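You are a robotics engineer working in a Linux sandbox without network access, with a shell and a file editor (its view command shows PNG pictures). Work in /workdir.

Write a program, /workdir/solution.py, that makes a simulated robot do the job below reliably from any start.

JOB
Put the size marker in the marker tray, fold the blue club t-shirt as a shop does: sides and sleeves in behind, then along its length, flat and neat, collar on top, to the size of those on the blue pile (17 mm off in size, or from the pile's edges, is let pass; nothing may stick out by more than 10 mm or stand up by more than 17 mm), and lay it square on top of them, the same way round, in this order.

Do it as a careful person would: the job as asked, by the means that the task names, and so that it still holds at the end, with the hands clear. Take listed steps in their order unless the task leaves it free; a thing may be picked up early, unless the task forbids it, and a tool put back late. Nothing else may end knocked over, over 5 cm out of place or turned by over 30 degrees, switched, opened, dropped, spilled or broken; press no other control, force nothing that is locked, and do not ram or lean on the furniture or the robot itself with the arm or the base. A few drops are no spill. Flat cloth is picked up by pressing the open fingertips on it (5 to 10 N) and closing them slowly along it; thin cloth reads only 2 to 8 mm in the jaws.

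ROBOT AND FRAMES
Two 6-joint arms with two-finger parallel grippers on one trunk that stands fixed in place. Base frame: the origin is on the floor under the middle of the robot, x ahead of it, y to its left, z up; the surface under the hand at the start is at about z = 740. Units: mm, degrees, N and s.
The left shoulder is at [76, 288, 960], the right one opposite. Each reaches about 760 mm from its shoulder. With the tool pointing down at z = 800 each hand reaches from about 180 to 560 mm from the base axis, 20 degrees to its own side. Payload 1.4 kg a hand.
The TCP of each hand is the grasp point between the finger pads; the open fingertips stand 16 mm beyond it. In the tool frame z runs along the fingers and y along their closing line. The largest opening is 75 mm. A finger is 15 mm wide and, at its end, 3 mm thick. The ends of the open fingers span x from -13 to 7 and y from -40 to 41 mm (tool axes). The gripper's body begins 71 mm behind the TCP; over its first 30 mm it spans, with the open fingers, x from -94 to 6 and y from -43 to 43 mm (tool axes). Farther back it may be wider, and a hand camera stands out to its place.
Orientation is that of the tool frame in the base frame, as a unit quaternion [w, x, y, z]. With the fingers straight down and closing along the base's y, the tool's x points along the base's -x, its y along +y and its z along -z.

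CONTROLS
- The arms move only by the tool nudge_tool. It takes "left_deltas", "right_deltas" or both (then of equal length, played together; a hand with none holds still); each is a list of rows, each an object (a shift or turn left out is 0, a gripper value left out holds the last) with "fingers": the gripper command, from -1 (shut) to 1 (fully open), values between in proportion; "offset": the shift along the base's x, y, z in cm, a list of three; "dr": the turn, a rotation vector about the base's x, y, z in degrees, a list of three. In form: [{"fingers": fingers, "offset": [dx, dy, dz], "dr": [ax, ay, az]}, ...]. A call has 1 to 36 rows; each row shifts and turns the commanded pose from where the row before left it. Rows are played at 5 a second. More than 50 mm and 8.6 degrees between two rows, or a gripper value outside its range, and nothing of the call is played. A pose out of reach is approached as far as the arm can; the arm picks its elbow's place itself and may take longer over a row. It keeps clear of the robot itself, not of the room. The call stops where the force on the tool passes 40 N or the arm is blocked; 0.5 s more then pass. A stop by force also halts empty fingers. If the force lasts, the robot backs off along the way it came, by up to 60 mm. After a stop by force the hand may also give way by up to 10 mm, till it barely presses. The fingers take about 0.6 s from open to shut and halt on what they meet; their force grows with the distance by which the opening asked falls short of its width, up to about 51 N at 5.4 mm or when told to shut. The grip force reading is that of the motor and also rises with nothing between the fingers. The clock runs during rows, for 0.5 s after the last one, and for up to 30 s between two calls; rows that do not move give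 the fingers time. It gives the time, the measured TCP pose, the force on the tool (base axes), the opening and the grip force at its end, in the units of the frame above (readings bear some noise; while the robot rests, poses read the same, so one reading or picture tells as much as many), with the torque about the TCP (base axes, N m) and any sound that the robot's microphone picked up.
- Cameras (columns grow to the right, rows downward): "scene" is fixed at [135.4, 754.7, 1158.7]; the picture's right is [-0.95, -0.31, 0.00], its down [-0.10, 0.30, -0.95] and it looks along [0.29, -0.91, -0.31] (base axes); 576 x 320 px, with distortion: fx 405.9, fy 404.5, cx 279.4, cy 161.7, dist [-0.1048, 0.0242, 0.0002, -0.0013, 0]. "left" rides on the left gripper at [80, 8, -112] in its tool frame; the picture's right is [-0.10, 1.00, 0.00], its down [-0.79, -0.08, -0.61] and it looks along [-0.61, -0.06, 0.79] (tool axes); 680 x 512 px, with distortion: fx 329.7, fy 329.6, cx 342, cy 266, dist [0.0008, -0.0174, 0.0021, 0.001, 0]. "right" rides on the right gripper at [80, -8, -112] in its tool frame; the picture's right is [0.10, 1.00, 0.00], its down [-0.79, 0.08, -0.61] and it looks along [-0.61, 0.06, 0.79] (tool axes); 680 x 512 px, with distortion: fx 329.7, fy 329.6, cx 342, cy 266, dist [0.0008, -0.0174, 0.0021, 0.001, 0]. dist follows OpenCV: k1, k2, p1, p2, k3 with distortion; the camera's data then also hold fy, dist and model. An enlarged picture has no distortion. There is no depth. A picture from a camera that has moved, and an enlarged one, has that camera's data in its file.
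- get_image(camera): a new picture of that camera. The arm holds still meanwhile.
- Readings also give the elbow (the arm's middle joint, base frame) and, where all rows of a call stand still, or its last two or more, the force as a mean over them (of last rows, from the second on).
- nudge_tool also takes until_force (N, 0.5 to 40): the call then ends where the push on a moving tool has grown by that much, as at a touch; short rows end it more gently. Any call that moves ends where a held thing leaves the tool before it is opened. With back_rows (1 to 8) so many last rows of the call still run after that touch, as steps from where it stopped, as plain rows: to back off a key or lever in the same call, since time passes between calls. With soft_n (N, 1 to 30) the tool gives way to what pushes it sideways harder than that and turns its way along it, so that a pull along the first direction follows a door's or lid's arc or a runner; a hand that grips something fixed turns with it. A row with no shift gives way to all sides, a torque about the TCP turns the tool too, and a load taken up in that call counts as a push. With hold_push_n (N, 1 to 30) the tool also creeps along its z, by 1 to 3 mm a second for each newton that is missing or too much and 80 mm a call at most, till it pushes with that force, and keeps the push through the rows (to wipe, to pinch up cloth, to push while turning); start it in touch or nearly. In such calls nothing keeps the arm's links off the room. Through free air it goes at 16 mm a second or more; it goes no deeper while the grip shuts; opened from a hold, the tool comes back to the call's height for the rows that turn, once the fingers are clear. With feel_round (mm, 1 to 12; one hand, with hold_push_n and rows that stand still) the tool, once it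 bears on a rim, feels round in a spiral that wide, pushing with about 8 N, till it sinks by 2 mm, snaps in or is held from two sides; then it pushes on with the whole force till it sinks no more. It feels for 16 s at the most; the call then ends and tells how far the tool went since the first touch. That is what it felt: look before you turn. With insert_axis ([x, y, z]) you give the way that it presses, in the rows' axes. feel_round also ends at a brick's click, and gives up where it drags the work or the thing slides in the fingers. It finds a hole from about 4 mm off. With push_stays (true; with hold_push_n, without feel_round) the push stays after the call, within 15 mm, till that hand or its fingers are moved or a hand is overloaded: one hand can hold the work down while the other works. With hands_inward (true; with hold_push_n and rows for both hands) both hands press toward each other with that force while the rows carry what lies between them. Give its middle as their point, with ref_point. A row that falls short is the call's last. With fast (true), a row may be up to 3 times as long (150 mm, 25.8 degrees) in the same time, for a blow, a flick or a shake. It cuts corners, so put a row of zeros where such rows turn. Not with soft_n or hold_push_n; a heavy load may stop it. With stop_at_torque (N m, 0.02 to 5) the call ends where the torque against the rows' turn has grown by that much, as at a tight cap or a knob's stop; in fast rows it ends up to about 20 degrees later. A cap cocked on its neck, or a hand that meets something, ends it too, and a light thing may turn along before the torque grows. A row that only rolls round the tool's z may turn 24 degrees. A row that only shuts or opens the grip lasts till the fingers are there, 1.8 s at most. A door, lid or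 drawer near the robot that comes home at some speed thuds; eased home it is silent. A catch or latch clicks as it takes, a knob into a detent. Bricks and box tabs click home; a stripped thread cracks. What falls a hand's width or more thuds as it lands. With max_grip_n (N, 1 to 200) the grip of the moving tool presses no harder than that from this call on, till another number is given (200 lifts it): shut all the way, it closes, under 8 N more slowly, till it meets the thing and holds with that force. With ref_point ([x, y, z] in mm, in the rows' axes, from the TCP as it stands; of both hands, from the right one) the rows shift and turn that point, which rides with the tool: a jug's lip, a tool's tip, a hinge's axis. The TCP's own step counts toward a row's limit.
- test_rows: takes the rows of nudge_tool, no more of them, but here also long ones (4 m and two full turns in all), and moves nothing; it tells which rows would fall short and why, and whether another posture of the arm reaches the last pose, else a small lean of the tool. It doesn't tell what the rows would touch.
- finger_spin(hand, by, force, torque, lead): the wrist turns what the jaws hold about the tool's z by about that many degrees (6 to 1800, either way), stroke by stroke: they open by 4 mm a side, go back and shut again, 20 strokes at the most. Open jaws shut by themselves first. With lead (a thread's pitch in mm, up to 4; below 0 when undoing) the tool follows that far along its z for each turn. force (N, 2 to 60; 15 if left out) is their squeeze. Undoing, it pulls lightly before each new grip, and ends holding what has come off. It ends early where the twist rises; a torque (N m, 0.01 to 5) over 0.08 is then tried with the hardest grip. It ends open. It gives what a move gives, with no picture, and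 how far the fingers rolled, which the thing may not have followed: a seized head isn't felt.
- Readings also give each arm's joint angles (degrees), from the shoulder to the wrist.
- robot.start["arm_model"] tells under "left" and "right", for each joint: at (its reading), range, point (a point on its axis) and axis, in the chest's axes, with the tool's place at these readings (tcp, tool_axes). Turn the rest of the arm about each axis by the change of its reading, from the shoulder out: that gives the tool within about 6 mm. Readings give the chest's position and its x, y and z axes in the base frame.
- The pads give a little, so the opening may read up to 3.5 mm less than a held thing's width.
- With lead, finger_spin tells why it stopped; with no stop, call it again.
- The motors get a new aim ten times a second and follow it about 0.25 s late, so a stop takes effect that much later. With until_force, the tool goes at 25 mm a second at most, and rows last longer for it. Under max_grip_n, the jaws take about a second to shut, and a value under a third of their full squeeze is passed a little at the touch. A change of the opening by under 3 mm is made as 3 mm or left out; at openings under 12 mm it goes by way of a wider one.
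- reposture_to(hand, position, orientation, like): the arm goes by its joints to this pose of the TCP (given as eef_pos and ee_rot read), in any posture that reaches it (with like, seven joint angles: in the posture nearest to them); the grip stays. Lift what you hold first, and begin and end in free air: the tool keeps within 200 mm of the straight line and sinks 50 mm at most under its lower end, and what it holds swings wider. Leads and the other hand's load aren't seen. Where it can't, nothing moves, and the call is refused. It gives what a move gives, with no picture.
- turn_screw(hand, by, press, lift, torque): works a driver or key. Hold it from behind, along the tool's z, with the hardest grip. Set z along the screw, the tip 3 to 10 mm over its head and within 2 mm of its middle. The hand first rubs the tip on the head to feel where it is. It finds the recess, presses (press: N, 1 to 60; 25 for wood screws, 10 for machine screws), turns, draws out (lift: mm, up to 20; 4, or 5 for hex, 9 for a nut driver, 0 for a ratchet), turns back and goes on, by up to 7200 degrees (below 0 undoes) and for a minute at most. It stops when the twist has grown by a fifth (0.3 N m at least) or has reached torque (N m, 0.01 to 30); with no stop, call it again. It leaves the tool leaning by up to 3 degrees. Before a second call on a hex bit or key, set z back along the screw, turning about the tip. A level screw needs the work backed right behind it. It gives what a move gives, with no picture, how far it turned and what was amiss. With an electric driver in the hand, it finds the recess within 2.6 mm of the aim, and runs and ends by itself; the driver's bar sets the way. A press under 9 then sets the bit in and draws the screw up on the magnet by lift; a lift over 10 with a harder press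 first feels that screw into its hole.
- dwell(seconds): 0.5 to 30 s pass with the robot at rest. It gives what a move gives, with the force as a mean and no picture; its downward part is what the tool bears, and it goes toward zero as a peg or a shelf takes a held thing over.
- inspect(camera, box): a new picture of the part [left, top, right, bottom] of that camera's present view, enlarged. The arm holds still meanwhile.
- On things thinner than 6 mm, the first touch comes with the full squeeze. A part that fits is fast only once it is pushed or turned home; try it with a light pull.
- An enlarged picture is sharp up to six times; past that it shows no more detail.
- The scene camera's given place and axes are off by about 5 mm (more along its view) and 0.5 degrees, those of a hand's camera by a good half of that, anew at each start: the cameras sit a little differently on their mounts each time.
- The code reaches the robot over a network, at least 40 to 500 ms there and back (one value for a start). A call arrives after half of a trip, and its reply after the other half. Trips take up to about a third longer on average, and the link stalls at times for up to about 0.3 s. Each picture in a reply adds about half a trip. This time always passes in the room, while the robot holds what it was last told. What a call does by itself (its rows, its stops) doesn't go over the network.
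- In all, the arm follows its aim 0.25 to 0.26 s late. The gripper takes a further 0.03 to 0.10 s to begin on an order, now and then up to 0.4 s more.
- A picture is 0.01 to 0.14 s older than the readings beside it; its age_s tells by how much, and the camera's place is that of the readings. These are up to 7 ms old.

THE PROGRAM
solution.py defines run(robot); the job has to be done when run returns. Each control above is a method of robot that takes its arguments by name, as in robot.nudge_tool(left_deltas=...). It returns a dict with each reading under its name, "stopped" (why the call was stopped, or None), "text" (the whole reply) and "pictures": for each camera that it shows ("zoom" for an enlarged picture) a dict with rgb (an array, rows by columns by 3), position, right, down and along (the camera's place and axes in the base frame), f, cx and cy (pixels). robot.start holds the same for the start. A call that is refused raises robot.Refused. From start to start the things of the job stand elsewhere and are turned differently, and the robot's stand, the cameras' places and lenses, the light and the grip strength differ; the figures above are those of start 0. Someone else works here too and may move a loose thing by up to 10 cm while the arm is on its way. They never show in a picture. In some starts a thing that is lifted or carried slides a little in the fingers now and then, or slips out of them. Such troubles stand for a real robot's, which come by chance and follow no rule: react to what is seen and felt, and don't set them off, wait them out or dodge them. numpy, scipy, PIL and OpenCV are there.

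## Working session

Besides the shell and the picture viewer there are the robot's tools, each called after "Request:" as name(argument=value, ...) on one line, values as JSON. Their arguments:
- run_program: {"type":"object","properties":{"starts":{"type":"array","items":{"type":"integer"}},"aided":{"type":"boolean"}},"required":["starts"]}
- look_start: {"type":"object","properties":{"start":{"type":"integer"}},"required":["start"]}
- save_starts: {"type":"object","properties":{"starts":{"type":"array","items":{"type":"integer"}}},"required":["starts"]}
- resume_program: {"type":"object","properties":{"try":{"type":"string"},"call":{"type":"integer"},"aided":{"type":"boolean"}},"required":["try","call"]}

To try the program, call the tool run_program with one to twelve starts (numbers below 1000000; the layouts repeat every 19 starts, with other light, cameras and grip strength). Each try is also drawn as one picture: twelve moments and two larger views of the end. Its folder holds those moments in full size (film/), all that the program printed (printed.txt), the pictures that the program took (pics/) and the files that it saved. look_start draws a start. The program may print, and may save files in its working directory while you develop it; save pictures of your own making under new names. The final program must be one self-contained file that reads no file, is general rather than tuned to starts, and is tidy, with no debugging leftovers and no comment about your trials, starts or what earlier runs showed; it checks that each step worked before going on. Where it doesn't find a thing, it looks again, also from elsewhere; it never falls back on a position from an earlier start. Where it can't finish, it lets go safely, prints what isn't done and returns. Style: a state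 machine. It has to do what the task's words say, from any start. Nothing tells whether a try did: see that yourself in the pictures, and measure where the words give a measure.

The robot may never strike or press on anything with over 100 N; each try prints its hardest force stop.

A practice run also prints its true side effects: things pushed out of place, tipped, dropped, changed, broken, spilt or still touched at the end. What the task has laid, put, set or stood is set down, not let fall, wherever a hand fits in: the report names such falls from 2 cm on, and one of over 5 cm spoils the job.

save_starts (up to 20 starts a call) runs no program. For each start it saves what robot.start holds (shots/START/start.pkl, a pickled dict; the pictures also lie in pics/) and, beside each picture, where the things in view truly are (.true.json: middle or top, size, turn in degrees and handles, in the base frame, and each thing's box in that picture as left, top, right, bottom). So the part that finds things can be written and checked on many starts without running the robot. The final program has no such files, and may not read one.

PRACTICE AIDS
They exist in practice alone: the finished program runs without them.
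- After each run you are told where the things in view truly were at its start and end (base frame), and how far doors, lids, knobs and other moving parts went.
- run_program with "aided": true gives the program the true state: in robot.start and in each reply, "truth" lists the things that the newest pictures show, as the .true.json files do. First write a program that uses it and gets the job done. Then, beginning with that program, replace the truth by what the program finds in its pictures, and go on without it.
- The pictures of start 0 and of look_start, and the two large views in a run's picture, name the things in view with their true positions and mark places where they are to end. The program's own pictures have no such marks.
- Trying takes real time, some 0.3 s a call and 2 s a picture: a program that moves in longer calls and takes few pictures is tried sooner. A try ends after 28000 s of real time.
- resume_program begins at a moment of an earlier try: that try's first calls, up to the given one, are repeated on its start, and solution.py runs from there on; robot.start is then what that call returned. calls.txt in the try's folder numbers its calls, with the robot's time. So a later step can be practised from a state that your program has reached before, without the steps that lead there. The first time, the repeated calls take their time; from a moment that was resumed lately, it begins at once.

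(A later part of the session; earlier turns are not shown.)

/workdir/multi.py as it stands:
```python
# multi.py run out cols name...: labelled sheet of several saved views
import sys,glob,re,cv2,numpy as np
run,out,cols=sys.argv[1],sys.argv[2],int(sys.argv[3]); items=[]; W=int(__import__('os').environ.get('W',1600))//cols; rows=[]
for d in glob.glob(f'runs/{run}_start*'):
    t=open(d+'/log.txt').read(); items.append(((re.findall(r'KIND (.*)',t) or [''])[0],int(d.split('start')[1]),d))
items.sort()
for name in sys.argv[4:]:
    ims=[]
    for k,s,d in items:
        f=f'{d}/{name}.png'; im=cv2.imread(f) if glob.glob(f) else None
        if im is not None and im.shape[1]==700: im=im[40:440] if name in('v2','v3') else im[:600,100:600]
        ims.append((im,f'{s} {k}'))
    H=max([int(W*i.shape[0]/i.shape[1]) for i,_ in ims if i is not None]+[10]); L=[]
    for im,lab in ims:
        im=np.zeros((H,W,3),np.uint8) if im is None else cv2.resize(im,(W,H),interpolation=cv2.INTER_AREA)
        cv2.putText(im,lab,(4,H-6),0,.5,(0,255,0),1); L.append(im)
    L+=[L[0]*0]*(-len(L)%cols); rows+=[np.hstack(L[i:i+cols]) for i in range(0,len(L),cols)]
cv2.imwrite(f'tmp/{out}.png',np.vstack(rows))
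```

Request:
run_program(starts=[0,2,3,4,7,9,12,17,15,18,28,34], aided=true)

```text
start 0: the program ran to its end; ended at 187 s after 94 calls; force stops 0; side effects: none; picture: runs/026_start0/film.png
truly, at the start (base frame, mm): size marker middle [284.0, -279.0, 812.0], turned -88.0 degrees; tray top [555.0, -275.0, 744.0], turned -90.0 degrees; blue club t-shirt middle [505.0, 131.0, 742.0], its own corners (two of the hem, then the upper outer ends) [[273.0, 297.0, 742.0], [274.0, -36.0, 742.0], [621.0, -121.0, 743.0], [619.0, 384.0, 743.0]], the middle of its top edge [708.0, 132.0, 742.0], 100% lying open; folded club t-shirt middle [330.0, -278.0, 792.0], turned -88.0 degrees; folded club t-shirt middle [337.0, -271.0, 771.0], turned -87.0 degrees; folded club t-shirt middle [331.0, -279.0, 750.0], turned -90.0 degrees; marker tray middle [555.0, -275.0, 748.0], turned -90.0 degrees
truly, at the end (base frame, mm): size marker middle [557.0, -274.0, 754.0], turned -180.0 degrees; tray top [555.0, -275.0, 744.0], turned -90.0 degrees; blue club t-shirt middle [311.0, -299.0, 814.0], its own corners (two of the hem, then the upper outer ends) [[382.0, -251.0, 808.0], [384.0, -369.0, 803.0], [414.0, -348.0, 804.0], [357.0, -314.0, 810.0]], the middle of its top edge [420.0, -299.0, 804.0], 29% lying open; folded club t-shirt middle [331.0, -278.0, 792.0], turned -88.0 degrees; folded club t-shirt middle [338.0, -271.0, 771.0], turned -87.0 degrees; folded club t-shirt middle [332.0, -279.0, 750.0], turned -90.0 degrees; marker tray middle [555.0, -275.0, 748.0], turned -90.0 degrees

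start 2: the program ran to its end; ended at 141 s after 75 calls; force stops 0; side effects: none; picture: runs/026_start2/film.png
truly, at the start (base frame, mm): size marker middle [253.0, -257.0, 812.0], turned -92.0 degrees; tray top [505.0, -275.0, 744.0], turned -90.0 degrees; blue club t-shirt middle [412.0, 132.0, 742.0], its own corners (two of the hem, then the upper outer ends) [[180.0, 298.0, 742.0], [181.0, -35.0, 742.0], [528.0, -120.0, 743.0], [526.0, 385.0, 743.0]], the middle of its top edge [615.0, 133.0, 742.0], 100% lying open; folded club t-shirt middle [299.0, -260.0, 792.0], turned -92.0 degrees; folded club t-shirt middle [304.0, -256.0, 771.0], turned -91.0 degrees; folded club t-shirt middle [298.0, -264.0, 750.0], turned -94.0 degrees; marker tray middle [505.0, -275.0, 748.0], turned -90.0 degrees
truly, at the end (base frame, mm): size marker middle [508.0, -274.0, 754.0], turned -179.0 degrees; tray top [505.0, -275.0, 744.0], turned -90.0 degrees; blue club t-shirt middle [290.0, -239.0, 818.0], its own corners (two of the hem, then the upper outer ends) [[326.0, -161.0, 775.0], [336.0, -271.0, 803.0], [336.0, -227.0, 808.0], [375.0, -162.0, 790.0]], the middle of its top edge [419.0, -260.0, 799.0], 31% lying open; folded club t-shirt middle [298.0, -260.0, 792.0], turned -93.0 degrees; folded club t-shirt middle [304.0, -256.0, 771.0], turned -91.0 degrees; folded club t-shirt middle [298.0, -264.0, 750.0], turned -94.0 degrees; marker tray middle [505.0, -275.0, 748.0], turned -90.0 degrees

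start 3: the program ran to its end; ended at 179 s after 92 calls; force stops 0; side effects: none; picture: runs/026_start3/film.png
truly, at the start (base frame, mm): size marker middle [292.0, -254.0, 812.0], turned -92.0 degrees; tray top [555.0, -325.0, 744.0], turned -90.0 degrees; blue club t-shirt middle [484.0, 123.0, 742.0], its own corners (two of the hem, then the upper outer ends) [[275.0, 318.0, 742.0], [234.0, -13.0, 742.0], [566.0, -141.0, 743.0], [629.0, 359.0, 743.0]], the middle of its top edge [685.0, 98.0, 742.0], 100% lying open; folded club t-shirt middle [337.0, -256.0, 792.0], turned -92.0 degrees; folded club t-shirt middle [343.0, -252.0, 771.0], turned -90.0 degrees; folded club t-shirt middle [337.0, -260.0, 750.0], turned -93.0 degrees; marker tray middle [555.0, -325.0, 748.0], turned -90.0 degrees
truly, at the end (base frame, mm): size marker middle [554.0, -322.0, 754.0], turned -179.0 degrees; tray top [555.0, -325.0, 744.0], turned -90.0 degrees; blue club t-shirt middle [304.0, -251.0, 811.0], its own corners (two of the hem, then the upper outer ends) [[380.0, -179.0, 811.0], [384.0, -339.0, 807.0], [400.0, -340.0, 805.0], [371.0, -211.0, 809.0]], the middle of its top edge [409.0, -247.0, 804.0], 31% lying open; folded club t-shirt middle [339.0, -256.0, 792.0], turned -92.0 degrees; folded club t-shirt middle [344.0, -251.0, 771.0], turned -90.0 degrees; folded club t-shirt middle [338.0, -260.0, 750.0], turned -93.0 degrees; marker tray middle [555.0, -325.0, 748.0], turned -90.0 degrees

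start 4: the program ran to its end; ended at 155 s after 74 calls; force stops 0; side effects: none; picture: runs/026_start4/film.png
truly, at the start (base frame, mm): size marker middle [328.0, -300.0, 812.0], turned -87.0 degrees; tray top [605.0, -375.0, 744.0], turned -90.0 degrees; blue club t-shirt middle [513.0, 96.0, 742.0], its own corners (two of the hem, then the upper outer ends) [[259.0, 225.0, 742.0], [309.0, -104.0, 742.0], [665.0, -136.0, 743.0], [588.0, 363.0, 743.0]], the middle of its top edge [714.0, 127.0, 742.0], 100% lying open; folded club t-shirt middle [373.0, -299.0, 792.0], turned -87.0 degrees; folded club t-shirt middle [381.0, -291.0, 771.0], turned -86.0 degrees; folded club t-shirt middle [376.0, -300.0, 750.0], turned -89.0 degrees; marker tray middle [605.0, -375.0, 748.0], turned -90.0 degrees
truly, at the end (base frame, mm): size marker middle [607.0, -375.0, 754.0], turned 1.0 degrees; tray top [605.0, -375.0, 744.0], turned -90.0 degrees; blue club t-shirt middle [362.0, -299.0, 815.0], its own corners (two of the hem, then the upper outer ends) [[450.0, -228.0, 809.0], [446.0, -354.0, 818.0], [418.0, -272.0, 814.0], [423.0, -318.0, 807.0]], the middle of its top edge [475.0, -320.0, 804.0], 30% lying open; folded club t-shirt middle [373.0, -299.0, 792.0], turned -87.0 degrees; folded club t-shirt middle [381.0, -291.0, 771.0], turned -86.0 degrees; folded club t-shirt middle [376.0, -300.0, 750.0], turned -89.0 degrees

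start 7: the program ran to its end; ended at 184 s after 91 calls; force stops 0; side effects: none; picture: runs/026_start7/film.png
truly, at the start (base frame, mm): size marker middle [295.0, -206.0, 812.0], turned -95.0 degrees; tray top [555.0, -325.0, 744.0], turned -90.0 degrees; blue club t-shirt middle [477.0, 132.0, 742.0], its own corners (two of the hem, then the upper outer ends) [[234.0, 281.0, 742.0], [259.0, -51.0, 742.0], [610.0, -111.0, 743.0], [573.0, 393.0, 743.0]], the middle of its top edge [679.0, 148.0, 742.0], 100% lying open; folded club t-shirt middle [340.0, -211.0, 792.0], turned -95.0 degrees; folded club t-shirt middle [346.0, -209.0, 771.0], turned -94.0 degrees; folded club t-shirt middle [340.0, -217.0, 750.0], turned -96.0 degrees; marker tray middle [555.0, -325.0, 748.0], turned -90.0 degrees
truly, at the end (base frame, mm): size marker middle [558.0, -321.0, 754.0], turned 180.0 degrees; tray top [555.0, -325.0, 744.0], turned -90.0 degrees; blue club t-shirt middle [305.0, -202.0, 816.0], its own corners (two of the hem, then the upper outer ends) [[398.0, -189.0, 809.0], [367.0, -228.0, 811.0], [380.0, -194.0, 811.0], [334.0, -180.0, 822.0]], the middle of its top edge [419.0, -203.0, 804.0], 29% lying open; folded club t-shirt middle [341.0, -212.0, 792.0], turned -96.0 degrees; folded club t-shirt middle [346.0, -212.0, 771.0], turned -95.0 degrees; folded club t-shirt middle [340.0, -219.0, 750.0], turned -97.0 degrees; marker tray middle [555.0, -325.0, 748.0], turned -90.0 degrees

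start 9: the program ran to its end; ended at 155 s after 75 calls; force stops 0; side effects: none; picture: runs/026_start9/film.png
truly, at the start (base frame, mm): size marker middle [297.0, -262.0, 812.0], turned -86.0 degrees; tray top [555.0, -325.0, 744.0], turned -90.0 degrees; blue club t-shirt middle [500.0, 104.0, 742.0], its own corners (two of the hem, then the upper outer ends) [[292.0, 299.0, 742.0], [249.0, -31.0, 742.0], [581.0, -161.0, 743.0], [647.0, 339.0, 743.0]], the middle of its top edge [701.0, 78.0, 742.0], 100% lying open; folded club t-shirt middle [342.0, -259.0, 792.0], turned -85.0 degrees; folded club t-shirt middle [349.0, -250.0, 771.0], turned -84.0 degrees; folded club t-shirt middle [344.0, -258.0, 750.0], turned -87.0 degrees; marker tray middle [555.0, -325.0, 748.0], turned -90.0 degrees
truly, at the end (base frame, mm): size marker middle [554.0, -325.0, 754.0], turned 180.0 degrees; tray top [555.0, -325.0, 744.0], turned -90.0 degrees; blue club t-shirt middle [328.0, -230.0, 815.0], its own corners (two of the hem, then the upper outer ends) [[362.0, -190.0, 804.0], [402.0, -287.0, 806.0], [386.0, -233.0, 815.0], [396.0, -147.0, 756.0]], the middle of its top edge [436.0, -252.0, 805.0], 30% lying open; folded club t-shirt middle [343.0, -259.0, 792.0], turned -85.0 degrees; folded club t-shirt middle [349.0, -250.0, 771.0], turned -84.0 degrees; folded club t-shirt middle [345.0, -258.0, 750.0], turned -87.0 degrees; marker tray middle [555.0, -325.0, 748.0], turned -90.0 degrees

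start 12: the program ran to its end; ended at 204 s after 92 calls; force stops 0; side effects: none; picture: runs/026_start12/film.png
truly, at the start (base frame, mm): size marker middle [303.0, -279.0, 812.0], turned -105.0 degrees; tray top [555.0, -325.0, 744.0], turned -90.0 degrees; blue club t-shirt middle [525.0, 110.0, 742.0], its own corners (two of the hem, then the upper outer ends) [[274.0, 245.0, 742.0], [317.0, -86.0, 742.0], [672.0, -126.0, 743.0], [606.0, 375.0, 743.0]], the middle of its top edge [726.0, 136.0, 742.0], 100% lying open; folded club t-shirt middle [346.0, -291.0, 792.0], turned -105.0 degrees; folded club t-shirt middle [352.0, -293.0, 771.0], turned -104.0 degrees; folded club t-shirt middle [344.0, -296.0, 750.0], turned -106.0 degrees; marker tray middle [555.0, -325.0, 748.0], turned -90.0 degrees
truly, at the end (base frame, mm): size marker middle [559.0, -324.0, 754.0], turned -179.0 degrees; tray top [555.0, -325.0, 744.0], turned -90.0 degrees; blue club t-shirt middle [319.0, -292.0, 814.0], its own corners (two of the hem, then the upper outer ends) [[413.0, -277.0, 817.0], [377.0, -375.0, 808.0], [382.0, -375.0, 805.0], [388.0, -289.0, 821.0]], the middle of its top edge [422.0, -321.0, 804.0], 31% lying open; folded club t-shirt middle [346.0, -291.0, 792.0], turned -105.0 degrees; folded club t-shirt middle [352.0, -293.0, 771.0], turned -104.0 degrees; folded club t-shirt middle [344.0, -296.0, 750.0], turned -106.0 degrees; marker tray middle [555.0, -325.0, 748.0], turned -90.0 degrees

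start 17: the program ran to its end; ended at 147 s after 74 calls; force stops 0; side effects: none; picture: runs/026_start17/film.png
truly, at the start (base frame, mm): size marker middle [289.0, -290.0, 812.0], turned -82.0 degrees; tray top [555.0, -325.0, 744.0], turned -90.0 degrees; blue club t-shirt middle [470.0, 109.0, 742.0], its own corners (two of the hem, then the upper outer ends) [[211.0, 228.0, 742.0], [274.0, -98.0, 742.0], [631.0, -117.0, 743.0], [534.0, 378.0, 743.0]], the middle of its top edge [669.0, 148.0, 742.0], 100% lying open; folded club t-shirt middle [334.0, -285.0, 792.0], turned -82.0 degrees; folded club t-shirt middle [340.0, -274.0, 771.0], turned -81.0 degrees; folded club t-shirt middle [336.0, -282.0, 750.0], turned -84.0 degrees; marker tray middle [555.0, -325.0, 748.0], turned -90.0 degrees
truly, at the end (base frame, mm): size marker middle [555.0, -325.0, 754.0], turned 0.0 degrees; tray top [555.0, -325.0, 744.0], turned -90.0 degrees; blue club t-shirt middle [324.0, -296.0, 815.0], its own corners (two of the hem, then the upper outer ends) [[384.0, -239.0, 809.0], [388.0, -351.0, 816.0], [383.0, -258.0, 812.0], [412.0, -281.0, 803.0]], the middle of its top edge [456.0, -288.0, 799.0], 32% lying open; folded club t-shirt middle [335.0, -285.0, 792.0], turned -82.0 degrees; folded club t-shirt middle [341.0, -274.0, 771.0], turned -81.0 degrees; folded club t-shirt middle [336.0, -282.0, 750.0], turned -84.0 degrees; marker tray middle [555.0, -325.0, 748.0], turned -90.0 degrees

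start 15: the program ran to its end; ended at 160 s after 74 calls; force stops 0; side effects: none; picture: runs/026_start15/film.png
truly, at the start (base frame, mm): size marker middle [282.0, -316.0, 812.0], turned -88.0 degrees; tray top [555.0, -325.0, 744.0], turned -90.0 degrees; blue club t-shirt middle [506.0, 99.0, 742.0], its own corners (two of the hem, then the upper outer ends) [[246.0, 216.0, 742.0], [313.0, -110.0, 742.0], [669.0, -125.0, 743.0], [568.0, 369.0, 743.0]], the middle of its top edge [705.0, 140.0, 742.0], 100% lying open; folded club t-shirt middle [327.0, -315.0, 792.0], turned -88.0 degrees; folded club t-shirt middle [335.0, -307.0, 771.0], turned -86.0 degrees; folded club t-shirt middle [329.0, -316.0, 750.0], turned -89.0 degrees; marker tray middle [555.0, -325.0, 748.0], turned -90.0 degrees
truly, at the end (base frame, mm): size marker middle [558.0, -326.0, 754.0], turned 1.0 degrees; tray top [555.0, -325.0, 744.0], turned -90.0 degrees; blue club t-shirt middle [313.0, -320.0, 815.0], its own corners (two of the hem, then the upper outer ends) [[396.0, -269.0, 806.0], [387.0, -348.0, 814.0], [382.0, -286.0, 815.0], [367.0, -320.0, 808.0]], the middle of its top edge [430.0, -346.0, 804.0], 29% lying open; folded club t-shirt middle [327.0, -315.0, 792.0], turned -88.0 degrees; folded club t-shirt middle [335.0, -307.0, 771.0], turned -86.0 degrees; folded club t-shirt middle [329.0, -316.0, 750.0], turned -89.0 degrees; marker tray middle [555.0, -325.0, 748.0], turned -90.0 degrees

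start 18: the program ran to its end; ended at 143 s after 74 calls; force stops 0; side effects: none; picture: runs/026_start18/film.png
truly, at the start (base frame, mm): size marker middle [301.0, -294.0, 812.0], turned -78.0 degrees; tray top [555.0, -325.0, 744.0], turned -90.0 degrees; blue club t-shirt middle [471.0, 100.0, 742.0], its own corners (two of the hem, then the upper outer ends) [[226.0, 246.0, 742.0], [255.0, -86.0, 742.0], [608.0, -141.0, 743.0], [563.0, 362.0, 743.0]], the middle of its top edge [673.0, 118.0, 742.0], 100% lying open; folded club t-shirt middle [346.0, -286.0, 792.0], turned -78.0 degrees; folded club t-shirt middle [351.0, -275.0, 771.0], turned -77.0 degrees; folded club t-shirt middle [348.0, -282.0, 750.0], turned -80.0 degrees; marker tray middle [555.0, -325.0, 748.0], turned -90.0 degrees
truly, at the end (base frame, mm): size marker middle [556.0, -329.0, 754.0], turned -1.0 degrees; tray top [555.0, -325.0, 744.0], turned -90.0 degrees; blue club t-shirt middle [331.0, -275.0, 814.0], its own corners (two of the hem, then the upper outer ends) [[383.0, -187.0, 809.0], [417.0, -316.0, 807.0], [375.0, -222.0, 818.0], [402.0, -262.0, 805.0]], the middle of its top edge [455.0, -264.0, 804.0], 31% lying open; folded club t-shirt middle [346.0, -286.0, 792.0], turned -78.0 degrees; folded club t-shirt middle [351.0, -275.0, 771.0], turned -77.0 degrees; folded club t-shirt middle [348.0, -282.0, 750.0], turned -80.0 degrees; marker tray middle [555.0, -325.0, 748.0], turned -90.0 degrees

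start 28: the program ran to its end; ended at 168 s after 92 calls; force stops 0; side effects: none; picture: runs/026_start28/film.png
truly, at the start (base frame, mm): size marker middle [297.0, -262.0, 812.0], turned -86.0 degrees; tray top [555.0, -325.0, 744.0], turned -90.0 degrees; blue club t-shirt middle [500.0, 104.0, 742.0], its own corners (two of the hem, then the upper outer ends) [[292.0, 299.0, 742.0], [249.0, -31.0, 742.0], [581.0, -161.0, 743.0], [647.0, 339.0, 743.0]], the middle of its top edge [701.0, 78.0, 742.0], 100% lying open; folded club t-shirt middle [342.0, -259.0, 792.0], turned -85.0 degrees; folded club t-shirt middle [349.0, -250.0, 771.0], turned -84.0 degrees; folded club t-shirt middle [344.0, -258.0, 750.0], turned -87.0 degrees; marker tray middle [555.0, -325.0, 748.0], turned -90.0 degrees
truly, at the end (base frame, mm): size marker middle [558.0, -322.0, 754.0], turned -179.0 degrees; tray top [555.0, -325.0, 744.0], turned -90.0 degrees; blue club t-shirt middle [317.0, -252.0, 815.0], its own corners (two of the hem, then the upper outer ends) [[404.0, -207.0, 806.0], [417.0, -282.0, 807.0], [363.0, -202.0, 822.0], [378.0, -245.0, 809.0]], the middle of its top edge [432.0, -272.0, 804.0], 29% lying open; folded club t-shirt middle [342.0, -259.0, 792.0], turned -85.0 degrees; folded club t-shirt middle [349.0, -250.0, 771.0], turned -84.0 degrees; folded club t-shirt middle [344.0, -258.0, 750.0], turned -87.0 degrees; marker tray middle [555.0, -325.0, 748.0], turned -90.0 degrees

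start 34: the program ran to its end; ended at 166 s after 91 calls; force stops 0; side effects: none; picture: runs/026_start34/film.png
truly, at the start (base frame, mm): size marker middle [282.0, -316.0, 812.0], turned -88.0 degrees; tray top [555.0, -325.0, 744.0], turned -90.0 degrees; blue club t-shirt middle [506.0, 99.0, 742.0], its own corners (two of the hem, then the upper outer ends) [[246.0, 216.0, 742.0], [313.0, -110.0, 742.0], [669.0, -125.0, 743.0], [568.0, 369.0, 743.0]], the middle of its top edge [705.0, 140.0, 742.0], 100% lying open; folded club t-shirt middle [327.0, -315.0, 792.0], turned -88.0 degrees; folded club t-shirt middle [335.0, -307.0, 771.0], turned -86.0 degrees; folded club t-shirt middle [329.0, -316.0, 750.0], turned -89.0 degrees; marker tray middle [555.0, -325.0, 748.0], turned -90.0 degrees
truly, at the end (base frame, mm): size marker middle [558.0, -325.0, 754.0], turned 1.0 degrees; tray top [555.0, -325.0, 744.0], turned -90.0 degrees; blue club t-shirt middle [308.0, -293.0, 815.0], its own corners (two of the hem, then the upper outer ends) [[391.0, -219.0, 780.0], [345.0, -331.0, 812.0], [331.0, -316.0, 817.0], [419.0, -226.0, 796.0]], the middle of its top edge [419.0, -331.0, 804.0], 32% lying open; folded club t-shirt middle [327.0, -315.0, 792.0], turned -88.0 degrees; folded club t-shirt middle [335.0, -307.0, 771.0], turned -86.0 degrees; folded club t-shirt middle [329.0, -316.0, 750.0], turned -89.0 degrees; marker tray middle [555.0, -325.0, 748.0], turned -90.0 degrees
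```

```bash
cd /workdir && W=1800 python3 multi.py 026 a 6 v6 s6 && grep -E "KIND|^(strip|packet|hang|end|span|far)" runs/026_start*/log.txt | cut -c1-260
```

```text
runs/026_start0/log.txt:KIND E i58 p3 x12
runs/026_start0/log.txt:strip [-224   47 -231  -20  113   48  109  -56] neck [199  -5] top 763.0 corners [ 194  -82  191   87 -222  101 -224  -83]
runs/026_start0/log.txt:span 59.91786057656125 47.77065008233922
runs/026_start0/log.txt:packet [389.3  18.1   1.4] [104.5 -22.8]
runs/026_start0/log.txt:packet [59 73 31  2 70 16 14 -7] neck [98  0] top 782.0 corners [  73 -115   92   99 -115   99 -109  -56]
runs/026_start0/log.txt:far [36.3 50.7 -1.8 12.5 14.7 -0.5]
runs/026_start0/log.txt:span 59.91786057656125 57.74797426353359 moved [10.  20.9] [  3.  -36.4]
runs/026_start0/log.txt:hang [184  35 139 -70 173 -42 181 -20] neck [191 -19] top 1064.0 corners [ 218   86  160   91  157 -122  200 -132]
runs/026_start0/log.txt:end [ 53  25  51 -93  82 -73  26 -37] neck [ 89 -24] top 841.0 corners [  64 -132   78   84 -119   76 -117  -77]
runs/026_start12/log.txt:KIND E i62 p5 x20
runs/026_start12/log.txt:strip [-226   46 -226  -36  111   53  106  -58] neck [200  -8] top 765.0 corners [ 212  -58  192   84 -224   99 -222  -86]
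runs/026_start12/log.txt:span 60.42110550159924 43.12625669868278
runs/026_start12/log.txt:packet [392.1  34.2   1. ] [106.9   6.8]
runs/026_start12/log.txt:packet [ 55  59  53 -35  76 -23  44  -4] neck [98  0] top 786.0 corners [  78 -133   65  116 -119   81 -108  -93]
runs/026_start12/log.txt:far [54.2 45.3  0.7 11.3 22.6 -2. ]
runs/026_start12/log.txt:span 60.42110550159924 59.083789116009655 moved [ 5.4 27.3] [  4.9 -31.8]
runs/026_start12/log.txt:hang [175  27 166 -56 178 -57 195   4] neck [207   2] top 1064.0 corners [ 221  123  145   77  170 -136  193 -137]
runs/026_start12/log.txt:end [ 61  31  52 -73  57 -72  40  13] neck [81 -9] top 842.0 corners [  73   90 -118   88 -126  -81   43 -128]
runs/026_start15/log.txt:KIND D i58 p8 x0
runs/026_start15/log.txt:strip [-223   37 -231  -28  114   49  107  -60] neck [201  -4] top 763.0 corners [ 196  -79  196   82 -223   96 -225  -85]
runs/026_start15/log.txt:far [44.5 49.5 -0.8 15.6 18.6 -1.4]
runs/026_start15/log.txt:span 59.660051549828836 51.34834180448276 moved [ 9.  21.6] [ -1.5 -28.6]
runs/026_start15/log.txt:hang [  4  32   8 -18  30  46   1  -9] neck [ 42 -17] top 1048.0 corners [ 61 -91  63  79 -19  83  -6 -65]
runs/026_start15/log.txt:end [ 71  44  59 -35  56  27  40  -6] neck [102 -35] top 840.0 corners [  94   84 -108   76 -118  -76   88 -109]
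runs/026_start17/log.txt:KIND D i58 p12 x0
runs/026_start17/log.txt:strip [-207    2 -210  -76  126   34  126  -89] neck [218 -30] top 766.0 corners [ 212  -99  212   58 -210   66 -201 -126]
runs/026_start17/log.txt:far [30.  47.4 -0.3 18.9 30.9 -3.5]
runs/026_start17/log.txt:span 52.97097703534453 39.268713011907685 moved [ 8.5 10.5] [  7.  -28.7]
runs/026_start17/log.txt:hang [ -3  24 -20 -40  23  23  -6 -23] neck [ 16 -12] top 1044.0 corners [ 46  88 -32  69 -51 -59  26 -95]
runs/026_start17/log.txt:end [ 56  39  44 -73  52  20  78  -7] neck [120 -20] top 840.0 corners [ 118  -98   92  108 -107   72 -118  -97]
runs/026_start18/log.txt:KIND D i62 p5 x0
runs/026_start18/log.txt:strip [-219    8 -230  -53  105   54  112  -62] neck [200  -2] top 763.0 corners [ 196  -77  193   87 -226   80 -221 -102]
runs/026_start18/log.txt:far [33.9 49.8 -0.3 21.7 31.3 -3.1]
runs/026_start18/log.txt:span 49.94444351887731 35.41672519036716 moved [ 5.2 12.4] [ -1.4 -22.3]
runs/026_start18/log.txt:hang [  5  65   9 -28  35  68  12 -10] neck [51  6] top 1053.0 corners [ 66 -69  80  94 -36  97 -27 -48]
runs/026_start18/log.txt:end [ 57  89  63 -44  42  57  60  12] neck [111  -1] top 844.0 corners [ 103  -88   82  123 -109   85 -106  -81]
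runs/026_start2/log.txt:KIND D i58 p3 x0
runs/026_start2/log.txt:strip [-225   42 -218    1  105   49   94  -52] neck [196  15] top 771.0 corners [ 192  -65  184   90 -228   99 -229  -71]
runs/026_start2/log.txt:far [31.9 45.3 -0.4 10.9 22.  -0.9]
runs/026_start2/log.txt:span 57.6048921946296 62.8581306384718 moved [ 3.6 29.4] [ -0.8 -33. ]
runs/026_start2/log.txt:hang [-47  89 -30  -7  17  20   9  43] neck [26 -1] top 1051.0 corners [ 55 -72  74  82 -47  89 -34 -55]
runs/026_start2/log.txt:end [ 24 100  37 -10  36  34  73 101] neck [120   4] top 850.0 corners [ 110  -74   56  148 -110   63  -92  -88]
runs/026_start28/log.txt:KIND E i58 p8 x12
runs/026_start28/log.txt:strip [-225   46 -228  -19  115   43   97  -28] neck [199  -3] top 763.0 corners [ 195  -79  198   82 -221  104 -224  -82]
runs/026_start28/log.txt:span 56.642899903904265 44.439636978084096
runs/026_start28/log.txt:packet [384.5  20.4   0.6] [100.9 -25.1]
runs/026_start28/log.txt:packet [ 70  93  71 -13  34  71  48  16] neck [98  0] top 780.0 corners [  90  -79   86  116 -113  103 -111  -62]
runs/026_start28/log.txt:far [32.7 46.1 -0.1 18.1 34.6 -0.8]
runs/026_start28/log.txt:span 56.642899903904265 42.5941913625164 moved [12.9 15.4] [  9.9 -27.1]
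runs/026_start28/log.txt:hang [166  57 183 -21 178  61 167  13] neck [201 -16] top 1068.0 corners [215 -93 206 118 134  97 143 -73]
runs/026_start28/log.txt:end [ 66  46  73 -29  26  55  37  11] neck [ 89 -21] top 840.0 corners [  78  -99   67  113 -119   92 -119  -73]
runs/026_start3/log.txt:KIND E i50 p8 x30
runs/026_start3/log.txt:strip [-219   29 -208  -56  117   57  113  -66] neck [203  -7] top 765.0 corners [ 197  -82  197   82 -222   87 -217  -83]
runs/026_start3/log.txt:span 75.1767616688006 51.04567662694742
runs/026_start3/log.txt:packet [388.8  41.   -0.3] [108.3   2.8]
runs/026_start3/log.txt:packet [ 59  57  39 -55  82 -10  48  -3] neck [98  0] top 787.0 corners [  75 -131   66  125 -119   87 -111  -80]
runs/026_start3/log.txt:far [38.  44.5  0.1 15.2 35.1 -0.6]
runs/026_start3/log.txt:span 75.1767616688006 41.431047014887426 moved [10.  21.4] [ 13.2 -19.7]
runs/026_start3/log.txt:hang [176  79 124 -84 157 -59 177  40] neck [180  15] top 1066.0 corners [ 255  101  176  107  105  -78  166 -141]
runs/026_start3/log.txt:end [ 40  78  50 -81  66 -82  32  46] neck [72 12] top 847.0 corners [  44 -135   34  129 -133   87 -123  -68]
runs/026_start34/log.txt:KIND E i58 p8 x30
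runs/026_start34/log.txt:strip [-223   27 -208  -15  120   46  112  -63] neck [200  -1] top 768.0 corners [ 189  -80  199   78 -226   90 -225  -84]
runs/026_start34/log.txt:span 66.12368844056277 41.18772003465888
runs/026_start34/log.txt:packet [391.2  20.3   1.5] [104.9  -9.8]
runs/026_start34/log.txt:packet [ 31 116  38  -7  21  14  79  37] neck [98  0] top 784.0 corners [  88  -82   69  144 -119   77 -129  -93]
runs/026_start34/log.txt:far [43.6 49.4 -0.7 15.2 16.9 -1.4]
runs/026_start34/log.txt:span 66.12368844056277 51.72309391965107 moved [ 7.6 19. ] [  1.5 -32.2]
runs/026_start34/log.txt:hang [142  99 162 -16 174   7 183  59] neck [181 -13] top 1059.0 corners [234 -71 232 127 105 101 139 -67]
runs/026_start34/log.txt:end [ 67  94  17 -17   4  -1  95  86] neck [ 91 -19] top 839.0 corners [  73  151  -93   95 -135  -74   63 -101]
runs/026_start4/log.txt:KIND D i50 p3 x0
runs/026_start4/log.txt:strip [-223   27 -234  -40  105   58  114  -58] neck [200  -1] top 763.0 corners [ 194  -79  193   86 -227   94 -225  -95]
runs/026_start4/log.txt:far [47.6 48.5 -0.7 28.6 33.5 -1. ]
runs/026_start4/log.txt:span 77.23401829350769 67.09694536171294 moved [ 6.  35.3] [ 10.7 -31.6]
runs/026_start4/log.txt:hang [  9  59   0 -52  23  24   0 -23] neck [ 34 -20] top 1040.0 corners [  54 -100   55   91  -35   89  -30  -77]
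runs/026_start4/log.txt:end [ 81  67  70 -59  46  25  49 -22] neck [101 -26] top 840.0 corners [  92   94  -99   80 -107  -82   83 -110]
runs/026_start7/log.txt:KIND E i58 p5 x20
runs/026_start7/log.txt:strip [-227   37 -224  -26  122   59  104  -64] neck [201  -5] top 765.0 corners [ 188  -93  197   84 -225   93 -226  -86]
runs/026_start7/log.txt:span 67.99652387553775 50.48476188909232
runs/026_start7/log.txt:packet [386.7  32.6  -0.1] [101.1   3.6]
runs/026_start7/log.txt:packet [ 70  71  55 -43  48  31  14  26] neck [98  0] top 784.0 corners [  94   90 -108   91 -120  -89   90  -96]
runs/026_start7/log.txt:far [34.1 41.9  0.2 10.  36.  -0.4]
runs/026_start7/log.txt:span 67.99652387553775 49.10512511837405 moved [15.2 20.4] [  7.2 -27.3]
runs/026_start7/log.txt:hang [183  31 179  -5 190  35 148  25] neck [202  24] top 1069.0 corners [219 118 138  85 138 -72 210 -91]
runs/026_start7/log.txt:end [ 56  27  28 -15  38  20  -9  30] neck [78 15] top 841.0 corners [  67  101 -127   92 -128  -84   70 -102]
runs/026_start9/log.txt:KIND D i50 p8 x0
runs/026_start9/log.txt:strip [-231   46 -208   -9  101   60  106  -52] neck [191   5] top 772.0 corners [ 189  -71  183   92 -230   97 -234  -74]
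runs/026_start9/log.txt:far [31.  45.2 -0.  19.  34.4 -0.9]
runs/026_start9/log.txt:span 75.17081365279677 42.084620707816974 moved [17.2  7.4] [  7.3 -33.4]
runs/026_start9/log.txt:hang [-67  83 -21 -23   5  36   5  79] neck [19 -4] top 1047.0 corners [ 73 -58  61 115 -75  80 -29 -67]
runs/026_start9/log.txt:end [ 26  67  57 -33  46  22  64 107] neck [94 -1] top 844.0 corners [  78  -89   70  123  -97   89 -113  -70]
```

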